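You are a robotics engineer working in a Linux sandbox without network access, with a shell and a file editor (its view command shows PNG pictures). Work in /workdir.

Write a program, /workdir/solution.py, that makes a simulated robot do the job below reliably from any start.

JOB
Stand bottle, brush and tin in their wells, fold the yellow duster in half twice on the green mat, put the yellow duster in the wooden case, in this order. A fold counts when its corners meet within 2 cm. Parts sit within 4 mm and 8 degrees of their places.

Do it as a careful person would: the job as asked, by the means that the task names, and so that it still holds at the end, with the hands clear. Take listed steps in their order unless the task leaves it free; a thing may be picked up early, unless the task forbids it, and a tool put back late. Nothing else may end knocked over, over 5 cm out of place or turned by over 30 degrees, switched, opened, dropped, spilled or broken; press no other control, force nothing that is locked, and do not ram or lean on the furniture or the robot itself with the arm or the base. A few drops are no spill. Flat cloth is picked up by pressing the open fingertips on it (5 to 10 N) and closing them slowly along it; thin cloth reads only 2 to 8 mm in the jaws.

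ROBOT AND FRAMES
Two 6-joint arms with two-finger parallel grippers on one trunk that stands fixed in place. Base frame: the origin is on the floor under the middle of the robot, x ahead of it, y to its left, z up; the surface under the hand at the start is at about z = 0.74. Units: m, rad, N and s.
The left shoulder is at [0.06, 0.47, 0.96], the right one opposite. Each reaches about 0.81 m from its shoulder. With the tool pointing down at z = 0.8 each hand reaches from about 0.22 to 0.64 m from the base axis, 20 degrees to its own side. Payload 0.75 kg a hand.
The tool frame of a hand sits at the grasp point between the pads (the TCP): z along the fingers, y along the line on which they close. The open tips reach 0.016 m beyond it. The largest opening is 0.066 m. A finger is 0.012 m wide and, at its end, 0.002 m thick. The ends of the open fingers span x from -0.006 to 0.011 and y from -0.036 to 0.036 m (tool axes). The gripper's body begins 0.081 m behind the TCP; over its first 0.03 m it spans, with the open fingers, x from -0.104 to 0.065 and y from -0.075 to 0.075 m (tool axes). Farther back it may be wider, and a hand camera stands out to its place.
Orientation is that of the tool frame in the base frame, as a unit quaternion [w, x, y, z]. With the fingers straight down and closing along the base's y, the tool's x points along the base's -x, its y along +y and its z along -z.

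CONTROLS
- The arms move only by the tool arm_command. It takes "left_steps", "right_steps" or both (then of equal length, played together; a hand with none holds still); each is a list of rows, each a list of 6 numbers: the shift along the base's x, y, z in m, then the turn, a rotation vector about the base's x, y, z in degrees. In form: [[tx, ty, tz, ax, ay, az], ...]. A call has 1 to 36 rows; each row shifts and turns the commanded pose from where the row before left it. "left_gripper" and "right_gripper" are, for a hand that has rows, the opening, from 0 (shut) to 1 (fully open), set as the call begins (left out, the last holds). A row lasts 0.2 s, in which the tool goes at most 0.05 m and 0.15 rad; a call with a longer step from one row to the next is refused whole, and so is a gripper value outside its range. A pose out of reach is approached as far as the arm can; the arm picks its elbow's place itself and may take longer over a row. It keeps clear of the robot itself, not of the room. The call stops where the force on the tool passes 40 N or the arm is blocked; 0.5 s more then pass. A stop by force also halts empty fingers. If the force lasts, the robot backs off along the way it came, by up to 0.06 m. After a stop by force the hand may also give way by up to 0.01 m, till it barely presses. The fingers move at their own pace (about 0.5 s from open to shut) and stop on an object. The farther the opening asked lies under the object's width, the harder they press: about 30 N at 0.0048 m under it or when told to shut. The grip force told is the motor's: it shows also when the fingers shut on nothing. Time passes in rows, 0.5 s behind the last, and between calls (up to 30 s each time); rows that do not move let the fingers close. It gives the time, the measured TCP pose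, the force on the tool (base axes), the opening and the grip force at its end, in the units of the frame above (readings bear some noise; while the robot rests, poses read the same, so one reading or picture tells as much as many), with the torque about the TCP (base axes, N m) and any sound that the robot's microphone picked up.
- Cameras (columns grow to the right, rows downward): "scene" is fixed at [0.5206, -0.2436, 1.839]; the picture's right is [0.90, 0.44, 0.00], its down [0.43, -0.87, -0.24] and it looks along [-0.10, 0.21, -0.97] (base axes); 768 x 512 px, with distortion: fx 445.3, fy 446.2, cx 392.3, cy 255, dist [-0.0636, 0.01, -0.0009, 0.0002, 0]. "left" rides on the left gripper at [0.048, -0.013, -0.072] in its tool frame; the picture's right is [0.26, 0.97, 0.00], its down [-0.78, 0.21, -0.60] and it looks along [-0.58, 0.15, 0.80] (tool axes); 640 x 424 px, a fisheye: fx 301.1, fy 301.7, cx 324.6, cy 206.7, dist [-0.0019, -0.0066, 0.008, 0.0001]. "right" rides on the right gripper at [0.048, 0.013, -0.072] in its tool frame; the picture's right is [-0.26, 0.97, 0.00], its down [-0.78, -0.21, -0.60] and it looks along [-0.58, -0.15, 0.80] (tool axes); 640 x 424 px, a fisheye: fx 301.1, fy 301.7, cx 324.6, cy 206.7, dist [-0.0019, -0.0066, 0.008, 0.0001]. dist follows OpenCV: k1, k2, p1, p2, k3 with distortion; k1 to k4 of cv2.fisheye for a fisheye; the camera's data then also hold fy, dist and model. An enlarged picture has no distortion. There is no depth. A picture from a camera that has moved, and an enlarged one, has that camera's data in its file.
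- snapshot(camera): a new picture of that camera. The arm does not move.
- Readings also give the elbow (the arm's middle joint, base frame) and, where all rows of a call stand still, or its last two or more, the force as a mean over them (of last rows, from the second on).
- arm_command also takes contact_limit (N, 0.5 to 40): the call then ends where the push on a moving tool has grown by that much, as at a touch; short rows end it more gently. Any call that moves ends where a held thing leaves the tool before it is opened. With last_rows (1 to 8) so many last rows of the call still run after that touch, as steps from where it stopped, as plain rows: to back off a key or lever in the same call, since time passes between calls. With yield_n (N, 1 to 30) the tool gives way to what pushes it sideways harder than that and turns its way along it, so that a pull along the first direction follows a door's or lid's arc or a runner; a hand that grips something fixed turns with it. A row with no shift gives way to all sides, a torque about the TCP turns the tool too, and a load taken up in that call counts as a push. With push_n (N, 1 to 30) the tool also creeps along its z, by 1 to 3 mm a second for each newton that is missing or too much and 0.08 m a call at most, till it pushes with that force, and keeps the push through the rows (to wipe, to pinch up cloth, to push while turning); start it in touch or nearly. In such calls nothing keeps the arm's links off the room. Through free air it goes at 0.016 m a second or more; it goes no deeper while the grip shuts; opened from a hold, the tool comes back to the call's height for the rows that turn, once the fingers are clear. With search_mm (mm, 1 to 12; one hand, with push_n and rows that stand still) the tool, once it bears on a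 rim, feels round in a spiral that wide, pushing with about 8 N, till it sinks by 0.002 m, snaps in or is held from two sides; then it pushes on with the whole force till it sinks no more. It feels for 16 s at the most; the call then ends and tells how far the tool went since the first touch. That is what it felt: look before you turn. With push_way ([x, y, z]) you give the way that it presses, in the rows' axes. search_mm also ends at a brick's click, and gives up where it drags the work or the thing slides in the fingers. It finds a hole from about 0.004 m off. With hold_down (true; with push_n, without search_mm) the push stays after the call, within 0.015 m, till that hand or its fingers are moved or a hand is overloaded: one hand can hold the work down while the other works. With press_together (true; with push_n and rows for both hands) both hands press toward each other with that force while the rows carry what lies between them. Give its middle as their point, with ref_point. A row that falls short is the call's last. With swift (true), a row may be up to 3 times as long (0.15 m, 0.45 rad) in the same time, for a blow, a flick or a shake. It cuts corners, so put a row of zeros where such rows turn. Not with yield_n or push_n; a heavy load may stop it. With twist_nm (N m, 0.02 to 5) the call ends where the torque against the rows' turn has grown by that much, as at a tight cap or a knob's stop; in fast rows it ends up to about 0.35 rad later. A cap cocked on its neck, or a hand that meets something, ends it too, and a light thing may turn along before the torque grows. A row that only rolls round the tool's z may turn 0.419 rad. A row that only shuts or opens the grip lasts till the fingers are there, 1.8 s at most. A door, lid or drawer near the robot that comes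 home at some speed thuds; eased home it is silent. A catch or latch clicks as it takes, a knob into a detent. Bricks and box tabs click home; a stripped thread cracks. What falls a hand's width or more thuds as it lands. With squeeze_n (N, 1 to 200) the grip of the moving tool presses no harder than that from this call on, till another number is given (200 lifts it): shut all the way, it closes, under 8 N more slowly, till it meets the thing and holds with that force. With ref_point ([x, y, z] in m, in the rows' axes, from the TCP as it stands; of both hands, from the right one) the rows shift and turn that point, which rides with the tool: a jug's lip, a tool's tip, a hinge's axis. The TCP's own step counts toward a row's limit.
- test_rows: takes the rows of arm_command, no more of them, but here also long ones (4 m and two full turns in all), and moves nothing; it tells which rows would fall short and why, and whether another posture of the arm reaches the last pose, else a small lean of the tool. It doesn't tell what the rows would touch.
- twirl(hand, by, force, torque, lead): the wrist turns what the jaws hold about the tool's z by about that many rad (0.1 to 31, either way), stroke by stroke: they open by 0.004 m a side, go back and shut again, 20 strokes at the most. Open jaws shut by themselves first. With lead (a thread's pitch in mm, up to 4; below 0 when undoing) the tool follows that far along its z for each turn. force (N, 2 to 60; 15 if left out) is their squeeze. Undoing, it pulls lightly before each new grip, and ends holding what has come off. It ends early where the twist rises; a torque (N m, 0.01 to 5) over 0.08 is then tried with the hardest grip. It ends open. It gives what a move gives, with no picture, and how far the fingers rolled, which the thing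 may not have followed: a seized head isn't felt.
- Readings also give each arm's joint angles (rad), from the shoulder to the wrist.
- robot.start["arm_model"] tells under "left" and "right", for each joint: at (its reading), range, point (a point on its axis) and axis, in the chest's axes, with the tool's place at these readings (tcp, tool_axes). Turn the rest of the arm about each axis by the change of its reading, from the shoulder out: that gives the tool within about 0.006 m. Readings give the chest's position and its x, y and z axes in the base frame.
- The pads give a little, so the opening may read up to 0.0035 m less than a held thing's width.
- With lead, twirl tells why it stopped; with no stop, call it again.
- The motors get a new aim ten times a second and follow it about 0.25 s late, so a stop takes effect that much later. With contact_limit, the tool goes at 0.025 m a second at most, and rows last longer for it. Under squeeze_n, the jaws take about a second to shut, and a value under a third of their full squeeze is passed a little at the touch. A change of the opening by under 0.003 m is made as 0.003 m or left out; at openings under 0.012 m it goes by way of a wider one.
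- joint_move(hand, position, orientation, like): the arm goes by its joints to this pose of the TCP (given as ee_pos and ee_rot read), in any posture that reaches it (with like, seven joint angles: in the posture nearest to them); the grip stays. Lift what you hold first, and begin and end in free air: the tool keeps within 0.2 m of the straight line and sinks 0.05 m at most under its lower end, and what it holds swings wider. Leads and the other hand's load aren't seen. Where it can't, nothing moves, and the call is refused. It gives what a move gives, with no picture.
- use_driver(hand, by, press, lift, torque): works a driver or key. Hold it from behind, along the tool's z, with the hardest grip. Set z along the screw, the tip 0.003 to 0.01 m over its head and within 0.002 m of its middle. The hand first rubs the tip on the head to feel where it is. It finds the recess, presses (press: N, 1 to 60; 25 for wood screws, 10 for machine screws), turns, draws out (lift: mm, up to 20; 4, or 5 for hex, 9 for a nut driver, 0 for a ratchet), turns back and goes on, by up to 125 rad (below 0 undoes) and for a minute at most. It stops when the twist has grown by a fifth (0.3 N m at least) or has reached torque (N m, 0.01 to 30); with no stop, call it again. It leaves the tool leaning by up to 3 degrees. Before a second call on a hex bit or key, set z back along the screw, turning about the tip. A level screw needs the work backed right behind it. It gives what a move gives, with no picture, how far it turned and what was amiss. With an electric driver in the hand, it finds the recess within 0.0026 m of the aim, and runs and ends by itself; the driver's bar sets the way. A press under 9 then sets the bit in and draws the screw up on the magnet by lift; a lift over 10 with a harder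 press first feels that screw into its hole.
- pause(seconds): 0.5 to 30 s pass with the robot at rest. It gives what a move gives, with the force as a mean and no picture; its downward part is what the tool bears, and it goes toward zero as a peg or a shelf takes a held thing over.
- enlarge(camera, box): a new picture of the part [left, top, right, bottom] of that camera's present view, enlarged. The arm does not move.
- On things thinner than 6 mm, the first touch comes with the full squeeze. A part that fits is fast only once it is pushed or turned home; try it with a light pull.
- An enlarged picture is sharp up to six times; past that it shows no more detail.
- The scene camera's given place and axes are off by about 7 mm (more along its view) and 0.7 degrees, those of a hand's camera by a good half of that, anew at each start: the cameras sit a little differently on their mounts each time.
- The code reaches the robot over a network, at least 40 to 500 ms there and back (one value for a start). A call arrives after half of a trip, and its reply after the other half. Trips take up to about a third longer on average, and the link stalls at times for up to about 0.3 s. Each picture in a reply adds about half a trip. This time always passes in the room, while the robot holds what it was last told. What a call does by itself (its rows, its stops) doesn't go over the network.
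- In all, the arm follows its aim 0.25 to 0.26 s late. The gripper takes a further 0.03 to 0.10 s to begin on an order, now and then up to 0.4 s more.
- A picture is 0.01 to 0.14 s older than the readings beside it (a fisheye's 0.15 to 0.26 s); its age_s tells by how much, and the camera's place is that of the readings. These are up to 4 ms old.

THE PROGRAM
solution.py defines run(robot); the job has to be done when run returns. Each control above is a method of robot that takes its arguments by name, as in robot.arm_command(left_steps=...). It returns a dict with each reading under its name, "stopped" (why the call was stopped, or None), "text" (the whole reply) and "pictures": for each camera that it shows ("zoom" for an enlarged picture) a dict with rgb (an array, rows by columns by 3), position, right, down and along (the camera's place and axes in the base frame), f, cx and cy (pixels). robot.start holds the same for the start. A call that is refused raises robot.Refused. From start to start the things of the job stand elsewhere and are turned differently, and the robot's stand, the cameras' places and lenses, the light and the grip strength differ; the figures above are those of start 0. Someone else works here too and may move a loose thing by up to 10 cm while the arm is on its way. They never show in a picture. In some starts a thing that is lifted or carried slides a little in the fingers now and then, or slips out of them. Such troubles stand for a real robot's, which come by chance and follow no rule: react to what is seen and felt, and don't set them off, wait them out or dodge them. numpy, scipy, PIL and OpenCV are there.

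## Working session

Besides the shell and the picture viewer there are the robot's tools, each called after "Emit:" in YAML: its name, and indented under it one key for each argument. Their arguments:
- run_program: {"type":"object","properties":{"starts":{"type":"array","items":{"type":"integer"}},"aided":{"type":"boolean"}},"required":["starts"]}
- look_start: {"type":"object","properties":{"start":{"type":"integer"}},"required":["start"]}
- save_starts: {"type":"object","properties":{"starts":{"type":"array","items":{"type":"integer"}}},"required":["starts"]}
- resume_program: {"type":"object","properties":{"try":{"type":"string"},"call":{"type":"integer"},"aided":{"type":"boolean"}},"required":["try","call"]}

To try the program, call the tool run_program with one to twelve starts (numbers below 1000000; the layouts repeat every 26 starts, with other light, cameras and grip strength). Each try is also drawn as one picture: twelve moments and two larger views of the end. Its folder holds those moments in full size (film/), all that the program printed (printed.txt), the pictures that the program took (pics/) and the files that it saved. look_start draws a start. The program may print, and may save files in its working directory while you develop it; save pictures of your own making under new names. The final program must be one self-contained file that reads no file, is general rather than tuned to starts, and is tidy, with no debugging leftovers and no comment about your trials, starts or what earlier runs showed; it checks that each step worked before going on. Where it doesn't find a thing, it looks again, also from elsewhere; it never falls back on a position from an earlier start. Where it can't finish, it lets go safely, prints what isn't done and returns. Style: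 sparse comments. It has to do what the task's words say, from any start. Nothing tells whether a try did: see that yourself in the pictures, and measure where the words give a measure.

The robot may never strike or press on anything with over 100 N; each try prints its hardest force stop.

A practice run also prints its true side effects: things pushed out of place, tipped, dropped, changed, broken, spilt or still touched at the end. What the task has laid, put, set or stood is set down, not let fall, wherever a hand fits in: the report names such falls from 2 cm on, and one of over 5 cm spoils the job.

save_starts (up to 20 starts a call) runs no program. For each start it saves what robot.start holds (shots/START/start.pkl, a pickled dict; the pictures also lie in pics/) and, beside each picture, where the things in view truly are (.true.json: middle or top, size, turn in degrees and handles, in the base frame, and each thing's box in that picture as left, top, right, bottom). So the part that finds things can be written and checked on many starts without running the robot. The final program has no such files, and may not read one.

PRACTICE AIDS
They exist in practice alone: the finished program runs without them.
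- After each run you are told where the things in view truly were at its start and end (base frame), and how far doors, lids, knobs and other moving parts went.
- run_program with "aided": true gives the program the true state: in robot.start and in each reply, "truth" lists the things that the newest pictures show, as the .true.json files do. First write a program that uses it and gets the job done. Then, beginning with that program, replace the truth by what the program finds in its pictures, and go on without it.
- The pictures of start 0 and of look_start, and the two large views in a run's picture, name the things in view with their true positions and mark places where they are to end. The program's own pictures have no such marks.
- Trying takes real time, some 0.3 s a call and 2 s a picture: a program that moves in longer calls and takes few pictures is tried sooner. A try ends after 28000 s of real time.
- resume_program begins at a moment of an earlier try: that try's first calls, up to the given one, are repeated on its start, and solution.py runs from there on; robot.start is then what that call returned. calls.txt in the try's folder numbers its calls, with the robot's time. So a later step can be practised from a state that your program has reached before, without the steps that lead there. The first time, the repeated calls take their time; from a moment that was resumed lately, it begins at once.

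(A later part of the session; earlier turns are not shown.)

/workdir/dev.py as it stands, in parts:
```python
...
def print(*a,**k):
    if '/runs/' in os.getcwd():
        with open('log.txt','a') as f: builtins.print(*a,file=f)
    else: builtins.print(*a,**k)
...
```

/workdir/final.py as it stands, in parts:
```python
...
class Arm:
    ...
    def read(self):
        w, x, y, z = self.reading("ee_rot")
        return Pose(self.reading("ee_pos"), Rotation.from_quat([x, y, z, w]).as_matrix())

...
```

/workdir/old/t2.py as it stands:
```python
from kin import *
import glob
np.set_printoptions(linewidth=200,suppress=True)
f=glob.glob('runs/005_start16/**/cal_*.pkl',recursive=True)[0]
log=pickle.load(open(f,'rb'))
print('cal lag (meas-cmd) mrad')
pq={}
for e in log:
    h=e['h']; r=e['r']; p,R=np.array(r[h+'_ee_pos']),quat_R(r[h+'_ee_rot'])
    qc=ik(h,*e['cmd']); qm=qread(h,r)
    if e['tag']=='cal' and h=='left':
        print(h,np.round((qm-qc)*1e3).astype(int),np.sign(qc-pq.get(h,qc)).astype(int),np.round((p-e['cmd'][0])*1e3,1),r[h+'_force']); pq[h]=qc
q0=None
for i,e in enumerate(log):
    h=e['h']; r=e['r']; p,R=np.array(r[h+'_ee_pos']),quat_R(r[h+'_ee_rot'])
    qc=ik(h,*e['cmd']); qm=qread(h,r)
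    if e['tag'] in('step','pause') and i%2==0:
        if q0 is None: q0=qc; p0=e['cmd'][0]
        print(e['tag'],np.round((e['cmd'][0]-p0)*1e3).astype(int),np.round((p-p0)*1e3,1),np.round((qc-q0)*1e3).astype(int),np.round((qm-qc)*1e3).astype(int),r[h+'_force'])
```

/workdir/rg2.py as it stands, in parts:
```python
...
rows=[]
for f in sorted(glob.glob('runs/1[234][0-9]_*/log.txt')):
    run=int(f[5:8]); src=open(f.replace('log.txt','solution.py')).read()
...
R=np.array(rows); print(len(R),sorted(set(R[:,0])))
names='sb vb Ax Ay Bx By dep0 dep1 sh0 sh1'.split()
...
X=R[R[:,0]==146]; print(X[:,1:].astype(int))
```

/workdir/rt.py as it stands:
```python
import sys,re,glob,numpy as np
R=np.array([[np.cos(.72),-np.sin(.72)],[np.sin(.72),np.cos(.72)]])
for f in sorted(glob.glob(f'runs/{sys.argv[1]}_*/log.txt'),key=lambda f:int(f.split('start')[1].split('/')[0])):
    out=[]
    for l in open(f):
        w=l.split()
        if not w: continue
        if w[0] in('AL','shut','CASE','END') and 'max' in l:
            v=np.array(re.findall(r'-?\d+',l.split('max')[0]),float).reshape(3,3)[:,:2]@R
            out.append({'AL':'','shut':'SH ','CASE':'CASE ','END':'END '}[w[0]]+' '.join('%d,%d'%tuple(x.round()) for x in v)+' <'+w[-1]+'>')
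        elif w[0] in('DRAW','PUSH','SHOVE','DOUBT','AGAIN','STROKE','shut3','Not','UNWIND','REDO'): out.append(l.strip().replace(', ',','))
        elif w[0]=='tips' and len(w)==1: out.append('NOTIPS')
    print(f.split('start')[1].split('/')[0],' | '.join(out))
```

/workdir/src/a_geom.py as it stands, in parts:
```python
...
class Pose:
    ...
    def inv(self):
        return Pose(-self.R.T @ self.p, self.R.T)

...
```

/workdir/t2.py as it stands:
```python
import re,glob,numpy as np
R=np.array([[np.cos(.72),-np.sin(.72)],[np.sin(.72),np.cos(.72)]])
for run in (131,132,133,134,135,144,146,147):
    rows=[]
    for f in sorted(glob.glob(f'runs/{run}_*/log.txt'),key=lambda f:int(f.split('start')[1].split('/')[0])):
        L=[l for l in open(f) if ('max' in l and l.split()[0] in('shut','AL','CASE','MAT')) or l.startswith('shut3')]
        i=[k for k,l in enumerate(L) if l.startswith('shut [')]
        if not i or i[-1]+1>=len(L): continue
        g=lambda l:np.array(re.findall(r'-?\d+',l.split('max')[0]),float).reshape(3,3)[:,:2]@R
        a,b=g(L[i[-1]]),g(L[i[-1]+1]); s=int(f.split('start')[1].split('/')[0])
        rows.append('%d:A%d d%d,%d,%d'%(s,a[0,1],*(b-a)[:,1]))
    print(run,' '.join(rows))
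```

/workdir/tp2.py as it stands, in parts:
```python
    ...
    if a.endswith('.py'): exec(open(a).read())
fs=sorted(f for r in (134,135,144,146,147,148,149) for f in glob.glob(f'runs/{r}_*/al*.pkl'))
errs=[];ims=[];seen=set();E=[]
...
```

Emit:
run_program:
  starts: [0,2,3,5,7,10,13,14,16,22,28,29]
  aided: true

```text
start 0: the program ran to its end; ended at 259 s after 132 calls; force stops 1, the hardest at 40 N; side effects: none; picture: runs/148_start0/film.png
truly, at the start (base frame, m): fluid bottle middle [0.514, 0.292, 0.782], turned -84.0 degrees; record brush middle [0.303, 0.301, 0.759], turned 68.0 degrees; putty tin middle [0.591, 0.306, 0.757], turned -131.0 degrees; yellow duster middle [0.525, -0.204, 0.74], its own corners [[0.407, -0.043, 0.741], [0.382, -0.331, 0.741], [0.634, -0.359, 0.741], [0.659, -0.071, 0.743]], 100% lying open; green mat top [0.435, -0.03, 0.74], turned 90.0 degrees; wooden case top [0.496, 0.11, 0.745], turned -90.0 degrees; wooden case middle [0.525, 0.11, 0.755], turned -90.0 degrees
truly, at the end (base frame, m): fluid bottle middle [0.466, 0.648, 0.782], turned 34.0 degrees; record brush middle [0.262, 0.327, 0.759], turned 101.0 degrees; putty tin middle [0.566, 0.544, 0.757], turned 78.0 degrees; yellow duster middle [0.334, 0.534, 0.751], its own corners [[0.382, 0.455, 0.753], [0.381, 0.468, 0.758], [0.378, 0.458, 0.758], [0.389, 0.461, 0.746]], 26% lying open; green mat top [0.435, -0.03, 0.74], turned 90.0 degrees; wooden case top [0.354, 0.529, 0.745], turned -91.0 degrees; wooden case middle [0.383, 0.528, 0.755], turned -91.0 degrees; switch spacer middle [0.475, -0.668, 0.807], turned -90.0 degrees; switch spacer middle [0.475, -0.732, 0.807], turned -90.0 degrees; green wafer middle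 [0.475, -0.7, 0.795], turned -90.0 degrees; selector base middle [0.475, -0.7, 0.8], turned -90.0 degrees; scrap tray middle [0.49, -0.5, 0.752], turned -90.0 degrees; new wafer middle [0.45, -0.895, 0.765], turned -90.0 degrees; burnt wafer middle [0.61, -0.71, 0.743], turned -98.0 degrees

start 2: the program ran to its end; ended at 369 s after 237 calls; force stops 1, the hardest at 40 N; side effects: none; picture: runs/148_start2/film.png
truly, at the start (base frame, m): fluid bottle middle [0.62, 0.411, 0.782], turned -1.0 degrees; record brush middle [0.516, 0.405, 0.759], turned -2.0 degrees; putty tin middle [0.314, 0.382, 0.757], turned -145.0 degrees; yellow duster middle [0.555, -0.097, 0.74], its own corners [[0.384, 0.004, 0.741], [0.474, -0.271, 0.741], [0.717, -0.196, 0.741], [0.627, 0.078, 0.743]], 100% lying open; green mat top [0.435, 0.07, 0.74], turned 90.0 degrees; wooden case top [0.496, 0.21, 0.745], turned -90.0 degrees
truly, at the end (base frame, m): fluid bottle middle [0.621, 0.434, 0.782], turned -36.0 degrees; record brush middle [0.421, 0.64, 0.759], turned 0.0 degrees; putty tin middle [0.245, 0.42, 0.757], turned -30.0 degrees; yellow duster middle [0.375, 0.527, 0.75], its own corners [[0.416, 0.44, 0.747], [0.403, 0.443, 0.754], [0.397, 0.446, 0.753], [0.407, 0.444, 0.746]], 27% lying open; green mat top [0.435, 0.07, 0.74], turned 90.0 degrees; wooden case top [0.367, 0.521, 0.745], turned -90.0 degrees; wooden case middle [0.396, 0.52, 0.755], turned -90.0 degrees; switch spacer middle [0.475, -0.632, 0.807], turned -90.0 degrees; green wafer middle [0.475, -0.6, 0.795], turned -90.0 degrees; switch spacer middle [0.475, -0.568, 0.807], turned -90.0 degrees; switch spacer middle [0.475, -0.632, 0.783], turned -90.0 degrees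; switch spacer middle [0.475, -0.568, 0.783], turned -90.0 degrees; selector base middle [0.475, -0.6, 0.8], turned -90.0 degrees; new wafer middle [0.45, -0.795, 0.765], turned -90.0 degrees; scale plate middle [0.545, -0.795, 0.764], turned -90.0 degrees; parking board middle [0.55, -0.795, 0.751], turned -90.0 degrees

start 3: the program ran to its end; ended at 224 s after 119 calls; force stops 1, the hardest at 40 N; side effects: none; picture: runs/148_start3/film.png
truly, at the start (base frame, m): fluid bottle middle [0.598, 0.371, 0.782], turned 158.0 degrees; record brush middle [0.685, 0.352, 0.759], turned 141.0 degrees; putty tin middle [0.308, 0.308, 0.757], turned 151.0 degrees; yellow duster middle [0.498, -0.175, 0.74], its own corners [[0.372, -0.02, 0.741], [0.362, -0.309, 0.741], [0.615, -0.323, 0.741], [0.625, -0.035, 0.743]], 100% lying open; green mat top [0.435, 0.02, 0.74], turned 90.0 degrees; wooden case top [0.496, 0.16, 0.745], turned -90.0 degrees
truly, at the end (base frame, m): fluid bottle middle [0.585, 0.497, 0.782], turned 42.0 degrees; record brush middle [0.685, 0.352, 0.759], turned 141.0 degrees; putty tin middle [0.271, 0.326, 0.757], turned -164.0 degrees; yellow duster middle [0.354, 0.532, 0.749], its own corners [[0.403, 0.457, 0.75], [0.407, 0.461, 0.753], [0.41, 0.462, 0.754], [0.405, 0.454, 0.746]], 27% lying open; green mat top [0.435, 0.02, 0.74], turned 90.0 degrees; wooden case top [0.366, 0.52, 0.745], turned -91.0 degrees; wooden case middle [0.395, 0.519, 0.755], turned -91.0 degrees; switch spacer middle [0.475, -0.682, 0.807], turned -90.0 degrees; switch spacer middle [0.475, -0.618, 0.807], turned -90.0 degrees; green wafer middle [0.475, -0.65, 0.795], turned -90.0 degrees; switch spacer middle [0.475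, -0.618, 0.783], turned -90.0 degrees; selector base middle [0.475, -0.65, 0.8], turned -90.0 degrees; new wafer middle [0.45, -0.845, 0.765], turned -90.0 degrees; scrap tray middle [0.49, -0.45, 0.752], turned -90.0 degrees; scale plate middle [0.545, -0.845, 0.764], turned -90.0 degrees; parking board middle [0.55, -0.845, 0.751], turned -90.0 degrees

start 5: the program ran to its end; ended at 350 s after 176 calls; force stops 0; side effects: none; picture: runs/148_start5/film.png
truly, at the start (base frame, m): fluid bottle middle [0.699, 0.239, 0.782], turned 128.0 degrees; record brush middle [0.219, 0.2, 0.759], turned -72.0 degrees; putty tin middle [0.565, 0.284, 0.757], turned -22.0 degrees; yellow duster middle [0.568, -0.205, 0.74], its own corners [[0.402, -0.096, 0.741], [0.479, -0.374, 0.741], [0.725, -0.312, 0.741], [0.648, -0.034, 0.743]], 100% lying open; green mat top [0.435, -0.03, 0.74], turned 90.0 degrees; wooden case top [0.496, 0.11, 0.745], turned -90.0 degrees; wooden case middle [0.525, 0.11, 0.755], turned -90.0 degrees
truly, at the end (base frame, m): fluid bottle middle [0.699, 0.239, 0.782], turned 128.0 degrees; record brush middle [0.219, 0.2, 0.759], turned -72.0 degrees; yellow duster middle [0.378, 0.515, 0.75], its own corners [[0.398, 0.445, 0.746], [0.406, 0.428, 0.745], [0.421, 0.427, 0.747], [0.417, 0.444, 0.746]], 29% lying open; green mat top [0.435, -0.03, 0.74], turned 90.0 degrees; wooden case top [0.374, 0.529, 0.745], turned -93.0 degrees; wooden case middle [0.403, 0.528, 0.755], turned -93.0 degrees; switch spacer middle [0.475, -0.668, 0.807], turned -90.0 degrees; switch spacer middle [0.475, -0.732, 0.807], turned -90.0 degrees; green wafer middle [0.475, -0.7, 0.795], turned -90.0 degrees; switch spacer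 middle [0.475, -0.668, 0.783], turned -90.0 degrees; selector base middle [0.475, -0.7, 0.8], turned -90.0 degrees; scrap tray middle [0.49, -0.5, 0.752], turned -90.0 degrees; new wafer middle [0.45, -0.895, 0.765], turned -90.0 degrees; scale plate middle [0.545, -0.895, 0.764], turned -90.0 degrees

start 7: the program ran to its end; ended at 247 s after 132 calls; force stops 0; side effects: none; picture: runs/148_start7/film.png
truly, at the start (base frame, m): fluid bottle middle [0.598, 0.258, 0.782], turned -57.0 degrees; record brush middle [0.428, 0.308, 0.759], turned -35.0 degrees; putty tin middle [0.57, 0.319, 0.757], turned -83.0 degrees; yellow duster middle [0.516, -0.206, 0.74], its own corners [[0.422, -0.03, 0.741], [0.356, -0.311, 0.741], [0.602, -0.375, 0.741], [0.668, -0.093, 0.743]], 100% lying open; green mat top [0.435, -0.03, 0.74], turned 90.0 degrees; wooden case top [0.496, 0.11, 0.745], turned -90.0 degrees; wooden case middle [0.525, 0.11, 0.755], turned -90.0 degrees
truly, at the end (base frame, m): fluid bottle middle [0.583, 0.491, 0.782], turned 89.0 degrees; record brush middle [0.315, 0.646, 0.759], turned -1.0 degrees; putty tin middle [0.52, 0.646, 0.757], turned 141.0 degrees; yellow duster middle [0.357, 0.529, 0.75], its own corners [[0.404, 0.457, 0.749], [0.421, 0.459, 0.748], [0.419, 0.459, 0.749], [0.398, 0.457, 0.746]], 27% lying open; green mat top [0.435, -0.03, 0.74], turned 90.0 degrees; wooden case top [0.365, 0.524, 0.745], turned -91.0 degrees; wooden case middle [0.394, 0.524, 0.755], turned -91.0 degrees; switch spacer middle [0.475, -0.668, 0.807], turned -90.0 degrees; switch spacer middle [0.475, -0.732, 0.807], turned -90.0 degrees; green wafer middle [0.475, -0.7, 0.795], turned -90.0 degrees; switch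 spacer middle [0.475, -0.668, 0.783], turned -90.0 degrees; selector base middle [0.475, -0.7, 0.8], turned -90.0 degrees; scrap tray middle [0.49, -0.5, 0.752], turned -90.0 degrees; new wafer middle [0.45, -0.895, 0.765], turned -90.0 degrees

start 10: the program ran to its end; ended at 370 s after 220 calls; force stops 1, the hardest at 40 N; side effects: none; picture: runs/148_start10/film.png
truly, at the start (base frame, m): fluid bottle middle [0.644, 0.43, 0.782], turned 54.0 degrees; record brush middle [0.479, 0.422, 0.759], turned 15.0 degrees; putty tin middle [0.575, 0.385, 0.757], turned -39.0 degrees; yellow duster middle [0.55, -0.104, 0.74], its own corners [[0.44, 0.063, 0.741], [0.401, -0.224, 0.741], [0.651, -0.264, 0.741], [0.691, 0.022, 0.743]], 100% lying open; green mat top [0.435, 0.07, 0.74], turned 90.0 degrees; wooden case top [0.496, 0.21, 0.745], turned -90.0 degrees; wooden case middle [0.525, 0.21, 0.755], turned -90.0 degrees
truly, at the end (base frame, m): fluid bottle middle [0.644, 0.43, 0.782], turned 54.0 degrees; record brush middle [0.403, 0.649, 0.759], turned -21.0 degrees; putty tin middle [0.537, 0.634, 0.757], turned 161.0 degrees; yellow duster middle [0.382, 0.512, 0.75], its own corners [[0.415, 0.424, 0.75], [0.411, 0.429, 0.751], [0.409, 0.428, 0.751], [0.423, 0.435, 0.746]], 26% lying open; green mat top [0.435, 0.07, 0.74], turned 90.0 degrees; wooden case top [0.373, 0.514, 0.745], turned -92.0 degrees; wooden case middle [0.402, 0.513, 0.755], turned -92.0 degrees; switch spacer middle [0.475, -0.632, 0.807], turned -90.0 degrees; green wafer middle [0.475, -0.6, 0.795], turned -90.0 degrees; switch spacer middle [0.475, -0.568, 0.807], turned -90.0 degrees; switch spacer middle [0.475, -0.568, 0.783], turned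 -90.0 degrees; new wafer middle [0.45, -0.795, 0.765], turned -90.0 degrees; selector base middle [0.475, -0.6, 0.8], turned -90.0 degrees; scale plate middle [0.545, -0.795, 0.764], turned -90.0 degrees; parking board middle [0.55, -0.795, 0.751], turned -90.0 degrees

start 13: the program ran to its end; ended at 283 s after 132 calls; force stops 2, the hardest at 40 N; side effects: none; picture: runs/148_start13/film.png
truly, at the start (base frame, m): fluid bottle middle [0.661, 0.303, 0.782], turned -94.0 degrees; record brush middle [0.467, 0.367, 0.759], turned -27.0 degrees; putty tin middle [0.346, 0.286, 0.757], turned -169.0 degrees; yellow duster middle [0.499, -0.167, 0.74], its own corners [[0.367, -0.018, 0.741], [0.369, -0.307, 0.741], [0.622, -0.31, 0.741], [0.62, -0.021, 0.743]], 100% lying open; green mat top [0.435, 0.02, 0.74], turned 90.0 degrees; wooden case top [0.496, 0.16, 0.745], turned -90.0 degrees; wooden case middle [0.525, 0.16, 0.755], turned -90.0 degrees
truly, at the end (base frame, m): fluid bottle middle [0.661, 0.303, 0.782], turned -94.0 degrees; record brush middle [0.385, 0.657, 0.759], turned -23.0 degrees; putty tin middle [0.275, 0.325, 0.757], turned -52.0 degrees; yellow duster middle [0.361, 0.524, 0.749], its own corners [[0.417, 0.453, 0.746], [0.408, 0.448, 0.751], [0.412, 0.451, 0.754], [0.41, 0.451, 0.746]], 27% lying open; green mat top [0.435, 0.02, 0.74], turned 90.0 degrees; wooden case top [0.371, 0.516, 0.745], turned -92.0 degrees; wooden case middle [0.4, 0.515, 0.755], turned -92.0 degrees; switch spacer middle [0.475, -0.682, 0.807], turned -90.0 degrees; switch spacer middle [0.475, -0.618, 0.807], turned -90.0 degrees; green wafer middle [0.475, -0.65, 0.795], turned -90.0 degrees; switch spacer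 middle [0.475, -0.618, 0.783], turned -90.0 degrees; selector base middle [0.475, -0.65, 0.8], turned -90.0 degrees; new wafer middle [0.45, -0.845, 0.765], turned -90.0 degrees; scrap tray middle [0.49, -0.45, 0.752], turned -90.0 degrees; scale plate middle [0.545, -0.845, 0.764], turned -90.0 degrees; parking board middle [0.55, -0.845, 0.751], turned -90.0 degrees

start 14: the program ran to its end; ended at 228 s after 118 calls; force stops 2, the hardest at 40 N; side effects: none; picture: runs/148_start14/film.png
truly, at the start (base frame, m): fluid bottle middle [0.555, 0.272, 0.782], turned -86.0 degrees; record brush middle [0.319, 0.129, 0.759], turned -114.0 degrees; putty tin middle [0.406, 0.213, 0.757], turned -65.0 degrees; yellow duster middle [0.464, -0.269, 0.74], its own corners [[0.341, -0.111, 0.741], [0.325, -0.4, 0.741], [0.578, -0.42, 0.741], [0.594, -0.132, 0.743]], 100% lying open; green mat top [0.435, -0.08, 0.74], turned 90.0 degrees; wooden case top [0.496, 0.06, 0.745], turned -90.0 degrees; wooden case middle [0.525, 0.06, 0.755], turned -90.0 degrees
truly, at the end (base frame, m): fluid bottle middle [0.516, 0.637, 0.782], turned 90.0 degrees; record brush middle [0.314, 0.132, 0.759], turned -104.0 degrees; putty tin middle [0.348, 0.654, 0.757], turned 138.0 degrees; yellow duster middle [0.382, 0.528, 0.749], its own corners [[0.411, 0.442, 0.751], [0.408, 0.446, 0.751], [0.412, 0.447, 0.752], [0.414, 0.438, 0.746]], 26% lying open; green mat top [0.435, -0.08, 0.74], turned 90.0 degrees; wooden case top [0.375, 0.52, 0.745], turned -92.0 degrees; wooden case middle [0.404, 0.519, 0.755], turned -92.0 degrees; switch spacer middle [0.475, -0.718, 0.807], turned -90.0 degrees; green wafer middle [0.475, -0.75, 0.795],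 turned -90.0 degrees; switch spacer middle [0.475, -0.718, 0.783], turned -90.0 degrees; switch spacer middle [0.475, -0.782, 0.807], turned -90.0 degrees; selector base middle [0.475, -0.75, 0.8], turned -90.0 degrees; scrap tray middle [0.49, -0.55, 0.752], turned -90.0 degrees; new wafer middle [0.45, -0.945, 0.765], turned -90.0 degrees

start 16: the program ran to its end; ended at 222 s after 130 calls; force stops 2, the hardest at 40 N; side effects: none; picture: runs/148_start16/film.png
truly, at the start (base frame, m): fluid bottle middle [0.301, 0.289, 0.782], turned -12.0 degrees; record brush middle [0.623, 0.305, 0.759], turned -163.0 degrees; putty tin middle [0.323, 0.181, 0.757], turned 95.0 degrees; yellow duster middle [0.532, -0.204, 0.74], its own corners [[0.409, -0.048, 0.741], [0.394, -0.337, 0.741], [0.647, -0.355, 0.741], [0.662, -0.067, 0.743]], 100% lying open; green mat top [0.435, -0.03, 0.74], turned 90.0 degrees; wooden case top [0.496, 0.11, 0.745], turned -90.0 degrees; wooden case middle [0.525, 0.11, 0.755], turned -90.0 degrees
truly, at the end (base frame, m): fluid bottle middle [0.288, 0.296, 0.782], turned 9.0 degrees; record brush middle [0.611, 0.444, 0.759], turned 122.0 degrees; putty tin middle [0.307, 0.195, 0.757], turned 123.0 degrees; yellow duster middle [0.36, 0.524, 0.749], its own corners [[0.406, 0.452, 0.749], [0.415, 0.452, 0.749], [0.42, 0.45, 0.75], [0.411, 0.448, 0.746]], 27% lying open; green mat top [0.435, -0.03, 0.74], turned 90.0 degrees; wooden case top [0.37, 0.518, 0.745], turned -91.0 degrees; wooden case middle [0.399, 0.518, 0.755], turned -91.0 degrees; switch spacer middle [0.475, -0.668, 0.807], turned -90.0 degrees; switch spacer middle [0.475, -0.732, 0.807], turned -90.0 degrees; green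 wafer middle [0.475, -0.7, 0.795], turned -90.0 degrees; switch spacer middle [0.475, -0.668, 0.783], turned -90.0 degrees; selector base middle [0.475, -0.7, 0.8], turned -90.0 degrees; new wafer middle [0.45, -0.895, 0.765], turned -90.0 degrees; scrap tray middle [0.49, -0.5, 0.752], turned -90.0 degrees; scale plate middle [0.545, -0.895, 0.764], turned -90.0 degrees

start 22: the program ran to its end; ended at 295 s after 182 calls; force stops 1, the hardest at 40 N; side effects: none; picture: runs/148_start22/film.png
truly, at the start (base frame, m): fluid bottle middle [0.701, 0.239, 0.782], turned -169.0 degrees; record brush middle [0.372, 0.361, 0.759], turned 133.0 degrees; putty tin middle [0.455, 0.34, 0.757], turned 44.0 degrees; yellow duster middle [0.549, -0.145, 0.74], its own corners [[0.435, 0.018, 0.741], [0.403, -0.27, 0.741], [0.655, -0.303, 0.741], [0.686, -0.015, 0.743]], 100% lying open; green mat top [0.435, 0.02, 0.74], turned 90.0 degrees; wooden case top [0.496, 0.16, 0.745], turned -90.0 degrees; wooden case middle [0.525, 0.16, 0.755], turned -90.0 degrees
truly, at the end (base frame, m): fluid bottle middle [0.701, 0.239, 0.782], turned -169.0 degrees; record brush middle [0.255, 0.591, 0.759], turned -102.0 degrees; putty tin middle [0.367, 0.666, 0.757], turned 11.0 degrees; yellow duster middle [0.397, 0.523, 0.75], its own corners [[0.437, 0.436, 0.749], [0.435, 0.448, 0.751], [0.43, 0.446, 0.751], [0.426, 0.436, 0.746]], 25% lying open; green mat top [0.435, 0.02, 0.74], turned 90.0 degrees; wooden case top [0.377, 0.518, 0.745], turned -91.0 degrees; wooden case middle [0.406, 0.517, 0.755], turned -91.0 degrees; switch spacer middle [0.475, -0.682, 0.807], turned -90.0 degrees; switch spacer middle [0.475, -0.618, 0.807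], turned -90.0 degrees; green wafer middle [0.475, -0.65, 0.795], turned -90.0 degrees; switch spacer middle [0.475, -0.618, 0.783], turned -90.0 degrees; selector base middle [0.475, -0.65, 0.8], turned -90.0 degrees; new wafer middle [0.45, -0.845, 0.765], turned -90.0 degrees; scrap tray middle [0.49, -0.45, 0.752], turned -90.0 degrees; scale plate middle [0.545, -0.845, 0.764], turned -90.0 degrees; parking board middle [0.55, -0.845, 0.751], turned -90.0 degrees

start 28: the program ran to its end; ended at 208 s after 117 calls; force stops 0; side effects: none; picture: runs/148_start28/film.png
truly, at the start (base frame, m): fluid bottle middle [0.62, 0.411, 0.782], turned -1.0 degrees; record brush middle [0.516, 0.405, 0.759], turned -2.0 degrees; putty tin middle [0.314, 0.382, 0.757], turned -145.0 degrees; yellow duster middle [0.555, -0.097, 0.74], its own corners [[0.384, 0.004, 0.741], [0.474, -0.27, 0.741], [0.717, -0.196, 0.741], [0.627, 0.078, 0.743]], 100% lying open; green mat top [0.435, 0.07, 0.74], turned 90.0 degrees; wooden case top [0.496, 0.21, 0.745], turned -90.0 degrees; wooden case middle [0.525, 0.21, 0.755], turned -90.0 degrees
truly, at the end (base frame, m): fluid bottle middle [0.62, 0.441, 0.782], turned -38.0 degrees; record brush middle [0.418, 0.641, 0.759], turned 1.0 degrees; putty tin middle [0.246, 0.418, 0.757], turned -35.0 degrees; yellow duster middle [0.355, 0.524, 0.75], its own corners [[0.411, 0.453, 0.746], [0.418, 0.458, 0.75], [0.419, 0.462, 0.751], [0.413, 0.456, 0.746]], 27% lying open; green mat top [0.435, 0.07, 0.74], turned 90.0 degrees; wooden case top [0.366, 0.52, 0.745], turned -89.0 degrees; wooden case middle [0.395, 0.521, 0.755], turned -89.0 degrees; switch spacer middle [0.475, -0.632,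 0.807], turned -90.0 degrees; green wafer middle [0.475, -0.6, 0.795], turned -90.0 degrees; switch spacer middle [0.475, -0.568, 0.807], turned -90.0 degrees; switch spacer middle [0.475, -0.632, 0.783], turned -90.0 degrees; switch spacer middle [0.475, -0.568, 0.783], turned -90.0 degrees; selector base middle [0.475, -0.6, 0.8], turned -90.0 degrees; new wafer middle [0.45, -0.795, 0.765], turned -90.0 degrees; scale plate middle [0.545, -0.795, 0.764], turned -90.0 degrees; parking board middle [0.55, -0.795, 0.751], turned -90.0 degrees

start 29: the program ran to its end; ended at 221 s after 129 calls; force stops 2, the hardest at 40 N; side effects: none; picture: runs/148_start29/film.png
truly, at the start (base frame, m): fluid bottle middle [0.598, 0.371, 0.782], turned 158.0 degrees; record brush middle [0.685, 0.352, 0.759], turned 141.0 degrees; putty tin middle [0.308, 0.308, 0.757], turned 151.0 degrees; yellow duster middle [0.498, -0.175, 0.74], its own corners [[0.372, -0.02, 0.741], [0.362, -0.309, 0.741], [0.615, -0.323, 0.741], [0.625, -0.035, 0.743]], 100% lying open; green mat top [0.435, 0.02, 0.74], turned 90.0 degrees; wooden case top [0.496, 0.16, 0.745], turned -90.0 degrees
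truly, at the end (base frame, m): fluid bottle middle [0.584, 0.505, 0.782], turned 34.0 degrees; record brush middle [0.685, 0.352, 0.759], turned 141.0 degrees; putty tin middle [0.273, 0.325, 0.757], turned -166.0 degrees; yellow duster middle [0.378, 0.536, 0.751], its own corners [[0.424, 0.456, 0.747], [0.412, 0.46, 0.75], [0.42, 0.459, 0.753], [0.421, 0.455, 0.746]], 25% lying open; green mat top [0.435, 0.02, 0.74], turned 90.0 degrees; wooden case top [0.365, 0.52, 0.745], turned -91.0 degrees; wooden case middle [0.394, 0.52, 0.755], turned -91.0 degrees; switch spacer middle [0.475, -0.682, 0.807], turned -90.0 degrees; switch spacer middle [0.475, -0.618, 0.807], turned -90.0 degrees; green wafer middle [0.475, -0.65, 0.795], turned -90.0 degrees; switch spacer middle [0.475, -0.618, 0.783], turned -90.0 degrees; selector base middle [0.475, -0.65, 0.8], turned -90.0 degrees; new wafer middle [0.45, -0.845, 0.765], turned -90.0 degrees; scrap tray middle [0.49, -0.45, 0.752], turned -90.0 degrees; scale plate middle [0.545, -0.845, 0.764], turned -90.0 degrees; parking board middle [0.55, -0.845, 0.751], turned -90.0 degrees
```

```bash
cd /workdir; python3 rt.py 148; sed -i 's/for run in (131.*/for run in (148,):/' t2.py; python3 t2.py
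```

```text
0 REDO V 0 | -7,4 -3,-3 -7,-9 <13/13> | shut3 3.1 | SH -7,3 -10,4 -11,-5 <12/14> | -4,-3 -15,8 -12,3 <17/19> | DRAW x 19 | 0,-9 -11,-1 -5,-10 <13/17>
2 REDO V 1 | 5,2 1,-9 -6,-17 <22/23> | DRAW y 24 | 6,3 4,-11 -4,-17 <22/23> | DRAW y 25 | 7,0 3,-8 -3,-16 <19/20> | DRAW y 21 | 7,2 3,-8 -3,-14 <19/21> | DRAW y 20 | 7,2 4,-6 -2,-13 <17/19> | shut3 3.6 | SH 6,0 -3,-8 -8,-15 <21/22> | 3,1 -11,-6 -16,-12 <23/23> | DRAW y 21 | 4,2 -9,-3 -14,2 <18/19> | DRAW x 21 | 5,4 -8,-6 -12,-14 <24/24> | DRAW y 26 | 5,3 -4,-2 -10,-2 <16/16> | DRAW x 19 | 7,7 0,-4 -6,-8 <20/21>
3 REDO V 0 | -2,-1 3,3 4,0 <6/9> | shut3 2.6 | SH -2,-1 0,3 1,1 <4/9> | -4,0 -4,6 -3,9 <9/12>
5 REDO V 1 | 1,1 19,6 20,5 <21/21> | shut3 2.6 | SH 1,1 19,3 22,2 <22/22> | -7,-10 11,-8 11,12 <28/28> | DRAW x 19 | -7,-10 14,-15 15,-6 <22/23> | DRAW x 26 | -7,-10 14,-14 15,-4 <24/24> | DRAW y 17 | -8,-15 10,-18 15,-10 <24/24> | DRAW x 26 | -8,-17 11,-16 17,-3 <29/29>
7 REDO V 0 | -1,11 15,7 11,9 <16/17> | shut3 2.8 | SH -1,11 14,5 12,9 <16/16> | 2,9 9,18 9,23 <24/25> | DRAW x 12 | 4,5 14,19 12,17 <23/23>
10 REDO V 1 | 0,-7 -6,-12 -11,-17 <20/21> | DRAW y 22 | 0,-7 -4,-9 -7,-5 <9/12> | DRAW y 26 | 0,-7 -3,-7 -5,0 <10/10> | DRAW x 19 | 3,-6 -4,-10 -3,-14 <13/16> | shut3 2.9 | SH 3,-9 -7,-11 -10,-13 <16/17> | 4,-13 -16,-9 -16,-9 <20/21> | DRAW x 26 | 4,-14 -10,-25 -11,-29 <31/32> | DRAW y 26 | 5,-14 -6,-12 -6,-13 <15/16> | DRAW y 19 | 7,-14 -3,-2 -3,-4 <15/15> | DRAW x 19 | 7,-12 2,-13 1,-16 <16/16>
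13 REDO V 0 | 3,4 3,-8 0,-7 <13/14> | shut3 3.6 | SH 4,3 5,-10 0,-3 <14/14> | 3,2 -1,-3 -2,18 <21/21> | DRAW x 21 | 3,7 1,-3 1,2 <10/11>
14 REDO V 1 | 0,-7 -4,-7 -4,-9 <11/12> | shut3 2.5 | SH 1,-6 -4,-7 -4,-9 <9/10> | -5,-1 -9,-3 -9,2 <10/11>
16 REDO V 0 | -2,-6 7,0 6,0 <12/12> | shut3 3.4 | SH -2,-6 5,0 5,1 <10/11> | -6,-3 -1,8 2,21 <25/25> | DRAW x 14 | -6,-1 0,6 4,8 <14/14>
22 REDO V 1 | 1,-8 -9,-12 -11,-17 <20/20> | shut3 2.7 | SH 2,-10 -12,-14 -13,-16 <21/22> | -2,-4 -21,0 -22,1 <22/24> | DRAW x 23 | -2,1 -17,-5 -16,-11 <19/21> | DRAW y 26 | 3,4 -13,9 -12,5 <17/17> | DRAW x 20 | 0,4 -15,-3 -12,-9 <18/20> | DRAW y 23 | 4,10 -8,12 -8,7 <15/16>
28 REDO V 0 | 3,-8 7,-5 5,-4 <8/8> | shut3 2.4 | SH 3,-7 5,-3 3,-3 <8/8> | 1,-3 2,5 -1,8 <12/13>
29 REDO V 1 | 4,-6 -5,-7 -4,-7 <8/11> | shut3 3.6 | SH 4,-3 -3,-5 -3,-8 <9/11> | 0,1 -9,-9 -7,-14 <16/17> | DRAW y 17 | 0,4 -8,-6 -4,0 <13/13>
148 0:A3 d-6,4,7 2:A0 d1,1,3 3:A0 d1,3,8 5:A0 d-10,-11,9 7:A11 d-1,13,13 10:A-9 d-4,2,3 13:A3 d0,6,20 14:A-6 d5,4,10 16:A-5 d3,8,19 22:A-9 d6,13,17 28:A-6 d3,8,11 29:A-3 d4,-3,-5
```

```bash
cd /workdir && sed -i 's/for r in (134,135,144,146,147,148,149)/for r in ([int(a) for a in sys.argv[1:] if a.isdigit()] or (134,135,144,146,147,148,149))/' tp2.py && python3 tp2.py 147 148 all; for s in 2 10 22 5; do echo "== $s"; grep -E "^(tips|AL|DRAW|pin)" runs/148_start$s/log.txt | sed 's/, /,/g' | awk '/^pin/{printf "%s ", $2; next} {printf "%s ", $0} /^tips/{printf "\n"}' | cut -c1-150; done
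```

```text
87 median 2.9 >5: 27 >8: 10 >15: 9 bias [-1.3029 -0.2855] 10
== 2
[-1,-2,0] AL [[2,5,0],[7,-6,13],[7,-17,5]] max 22/23 tips [8,-18] [9,-10] [3,2] 
DRAW y 24 [0,0,0] AL [[3,6,0],[10,-6,11],[8,-15,7]] max 22/23 tips [12,-22] [14,-14] [6,-1] 
DRAW y 25 [0,-1,0] AL [[5,5,1],[8,-4,12],[8,-14,7]] max 19/20 tips [12,-21] [14,-14] [8,-4] 
DRAW y 21 [0,-1,0] AL [[4,6,0],[8,-4,12],[7,-13,7]] max 19/21 tips [12,-21] [14,-16] [7,-4] 
DRAW y 20 [0,-1,0] AL [[4,6,0],[7,-2,12],[7,-11,7]] max 17/19 tips [11,-20] [12,-14] [7,-4] 
AL [[2,3,3],[-4,-12,10],[-4,-19,7]] max 23/23 tips [-8,-26] [0,-8] [0,-8] 
DRAW y 21 [1,0,0] AL [[2,4,3],[-5,-8,7],[-12,-8,8]] max 18/19 tips [-18,-18] [0,-5] [0,-5] 
DRAW x 21 [-1,-3,0] AL [[1,6,3],[-2,-10,11],[0,-18,7]] max 24/24 tips [0,-27] [2,-2] [1,-2] 
DRAW y 26 [1,0,1] AL [[2,6,3],[-2,-4,4],[-6,-8,5]] max 16/16 tips [-15,-13] [0,2] [0,2] 
DRAW x 19 [0,-4,0] AL [[1,10,1],[2,-3,8],[1,-10,7]] max 20/21 tips [2,-14] [3,-7] [0,7] 
== 10
[0,1,0] AL [[5,-5,4],[4,-13,11],[3,-20,8]] max 20/21 tips [4,-20] [6,-7] [0,-2] 
DRAW y 22 [0,-1,0] AL [[5,-5,5],[3,-9,7],[-2,-9,8]] max 9/12 tips [-10,-28] [6,-7] [-1,-1] 
DRAW y 26 [1,-1,-1] AL [[5,-5,5],[2,-7,6],[-4,-3,7]] max 10/10 tips [-10,-7] [6,-8] [-1,-3] 
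DRAW x 19 [2,2,-1] AL [[6,-3,3],[4,-10,8],[7,-12,9]] max 13/16 tips [-7,-17] [6,-15] [-2,-2] 
AL [[12,-7,4],[-6,-17,8],[-6,-17,9]] max 20/21 tips [-20,-19] [6,-8] [-7,0] 
DRAW x 26 [0,-2,0] AL [[12,-8,3],[9,-26,7],[11,-29,6]] max 31/32 tips [7,-26] [8,-8] [-5,1] 
DRAW y 26 [0,0,-1] AL [[13,-7,3],[3,-13,8],[4,-14,8]] max 15/16 tips [-7,-12] [8,-3] [-6,4] 
DRAW y 19 [0,0,0] AL [[14,-6,3],[-1,-3,6],[1,-5,6]] max 15/15 tips [-9,1] [7,0] [-7,6] 
DRAW x 19 [2,-2,0] AL [[13,-4,4],[10,-9,5],[11,-11,5]] max 16/16 tips [0,-5] [7,4] [-7,8] 
== 22
[0,1,0] AL [[6,-6,1],[1,-15,5],[3,-20,4]] max 20/20 tips [0,-15] [7,-8] [-2,0] 
AL [[1,-4,1],[-16,-14,7],[-17,-14,8]] max 22/24 tips [-23,-16] [-4,-2] [-5,-2] 
DRAW x 23 [0,-4,0] AL [[-2,0,4],[-10,-15,6],[-5,-19,7]] max 19/21 tips [-8,-22] [-2,-2] [-3,0] 
DRAW y 26 [-1,0,0] AL [[-1,5,3],[-16,-2,5],[-12,-4,5]] max 17/17 tips [-20,-4] [-4,7] [-4,7] 
DRAW x 20 [3,-5,1] AL [[-3,3,6],[-9,-12,12],[-3,-15,13]] max 18/20 tips [-8,-10] [0,6] [-2,10] 
DRAW y 23 [0,0,0] AL [[-4,10,3],[-14,4,5],[-11,0,5]] max 15/16 tips [-18,11] [0,8] [-4,18] 
== 5
[-1,0,-1] AL [[0,1,1],[11,17,3],[12,17,3]] max 21/21 tips [14,12] [14,12] [14,14] 
AL [[1,-12,0],[14,1,6],[0,16,0]] max 28/28 tips [-10,12] [6,-4] [-10,12] 
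DRAW x 19 [2,-1,0] AL [[1,-12,0],[21,-2,2],[15,5,2]] max 22/23 tips [-18,0] [12,-5] [4,3] 
DRAW x 26 [-1,-3,0] AL [[1,-12,0],[20,-1,-1],[14,7,0]] max 24/24 tips [3,-9] [14,-4] [7,6] 
DRAW y 17 [2,0,0] AL [[4,-17,0],[20,-7,3],[18,2,1]] max 24/24 tips [-13,0] [17,-6] [8,2] 
DRAW x 26 [0,-3,0] AL [[5,-18,0],[19,-5,-1],[15,9,1]] max 29/29 tips [-2,4] [16,-7] [10,12] 
```

View /workdir/v/a.png

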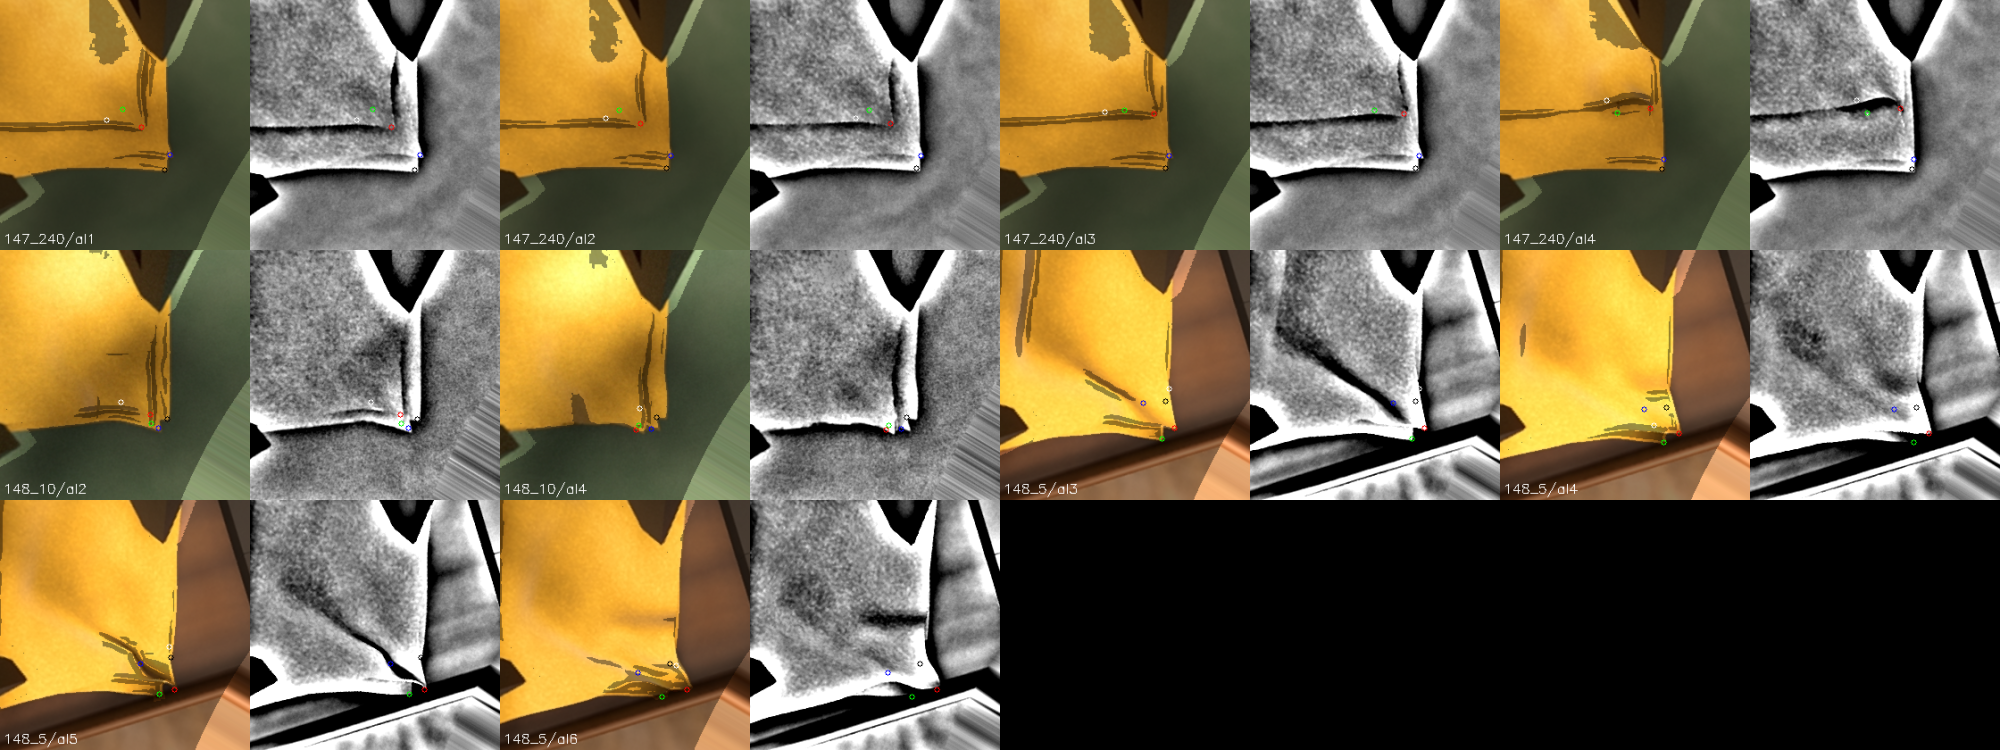

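```bash
cd /workdir && sed -i "s/runs\/1\[234\]\[0-9\]_/runs\/1[34][0-9]_/" rg2.py && cat > rg3.py <<'EOF'
exec(open('rg2.py').read().split("bad=(")[0])
D=np.array([[np.cos(.72),-np.sin(.72)],[np.sin(.72),np.cos(.72)]])
top=(R[:,14:16]+R[:,16:18])/2+np.c_[R[:,2]-12,R[:,3]-21]; rt=top@D
for s in sorted(set(R[:,1])):
    m=R[:,1]==s
    if m.sum()>2: print(int(s),' '.join('%d,%d(sh%d,%d)'%(*a,*b) for a,b in zip(rt[m],R[m][:,10:12])))
ok=np.abs(rt).max(1)<30
print('mean',rt[ok].mean(0),'sd',rt[ok].std(0),ok.sum())
for j,n in enumerate('rt'):
    y=rt[ok,j]; X=R[ok,4:12]-R[ok,4:12].mean(0); H=np.linalg.inv(X.T@X+20*np.eye(8)); w=H@X.T@(y-y.mean()); se=np.sqrt(np.diag(H))*(y-X@w).std()
    print(n,'%.1f'%(y-X@w).std(),' '.join('%s %.2f%s'%(a,b,'*'*int(abs(b)/c>2)) for a,b,c in zip(names[2:],w,se)))
for lo,hi in((-30,-14),(-14,-10),(-10,-6),(-6,9)):
    m=ok&(R[:,10]>lo)&(R[:,10]<=hi); print(lo,hi,m.sum(),rt[m].mean(0),rt[m].std(0))
EOF
python3 rg3.py
```

```text
107 [np.float64(131.0), np.float64(132.0), np.float64(133.0), np.float64(134.0), np.float64(135.0), np.float64(144.0), np.float64(146.0), np.float64(147.0), np.float64(148.0)]
0 6,0(sh-14,6) 18,-7(sh-10,6) 16,5(sh-9,6) -1,-9(sh-6,3) 0,-12(sh-11,5) -4,-5(sh-10,6)
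2 4,-15(sh-16,9) 7,-3(sh-7,4) 0,-7(sh-16,9) 6,-3(sh-6,4) -2,-13(sh-7,4)
3 6,0(sh-14,8) -2,-4(sh-15,8) -5,-5(sh-10,5) 3,1(sh-8,5)
5 14,1(sh-15,8) 18,0(sh-13,8) 13,14(sh-13,8) 14,-6(sh-10,6) 0,-8(sh-15,8) 19,5(sh-12,6)
7 8,-4(sh-3,2) -3,-9(sh-6,4) 0,-4(sh-14,6) -5,-13(sh-11,6) 13,7(sh-10,5)
10 5,-1(sh-5,2) 5,0(sh-11,5) -2,0(sh-6,3) -8,-14(sh-13,6)
13 -13,-9(sh-15,8) 1,1(sh-14,8) 2,0(sh-18,10) 9,6(sh-13,8) 1,-7(sh-16,8)
14 6,8(sh-10,6) 2,3(sh-8,5) 14,5(sh-11,6) -6,-10(sh-9,5) 8,3(sh-13,7) -4,-8(sh-9,5)
16 3,1(sh-15,8) 4,-7(sh-7,4) -1,-10(sh-14,8) 6,0(sh-14,7)
22 2,-7(sh-16,9) -15,-24(sh-12,8) 0,-7(sh-14,8) -10,-14(sh-16,8)
28 18,-6(sh-14,8) 1,-12(sh-16,7) 2,-8(sh-4,2) 5,-4(sh-14,7)
29 1,-2(sh-7,3) 2,-6(sh-8,4) -4,-7(sh-13,6)
mean [ 2.31 -4.43] sd [8.55 6.69] 105
r 7.9 Ax 0.56* Ay -0.13 Bx 0.29 By -0.16 dep0 0.16 dep1 -0.52 sh0 0.39 sh1 -0.28
t 6.5 Ax 0.10 Ay 0.04 Bx 0.25 By -0.06 dep0 0.05 dep1 -0.05 sh0 0.39 sh1 0.47
-30 -14 36 [ 0.3  -4.82] [8.63 6.08]
-14 -10 30 [ 3.28 -4.58] [10.35  8.65]
-10 -6 31 [ 2.54 -4.35] [6.59 5.32]
-6 9 8 [ 6.85 -2.43] [3.45 5.03]
```

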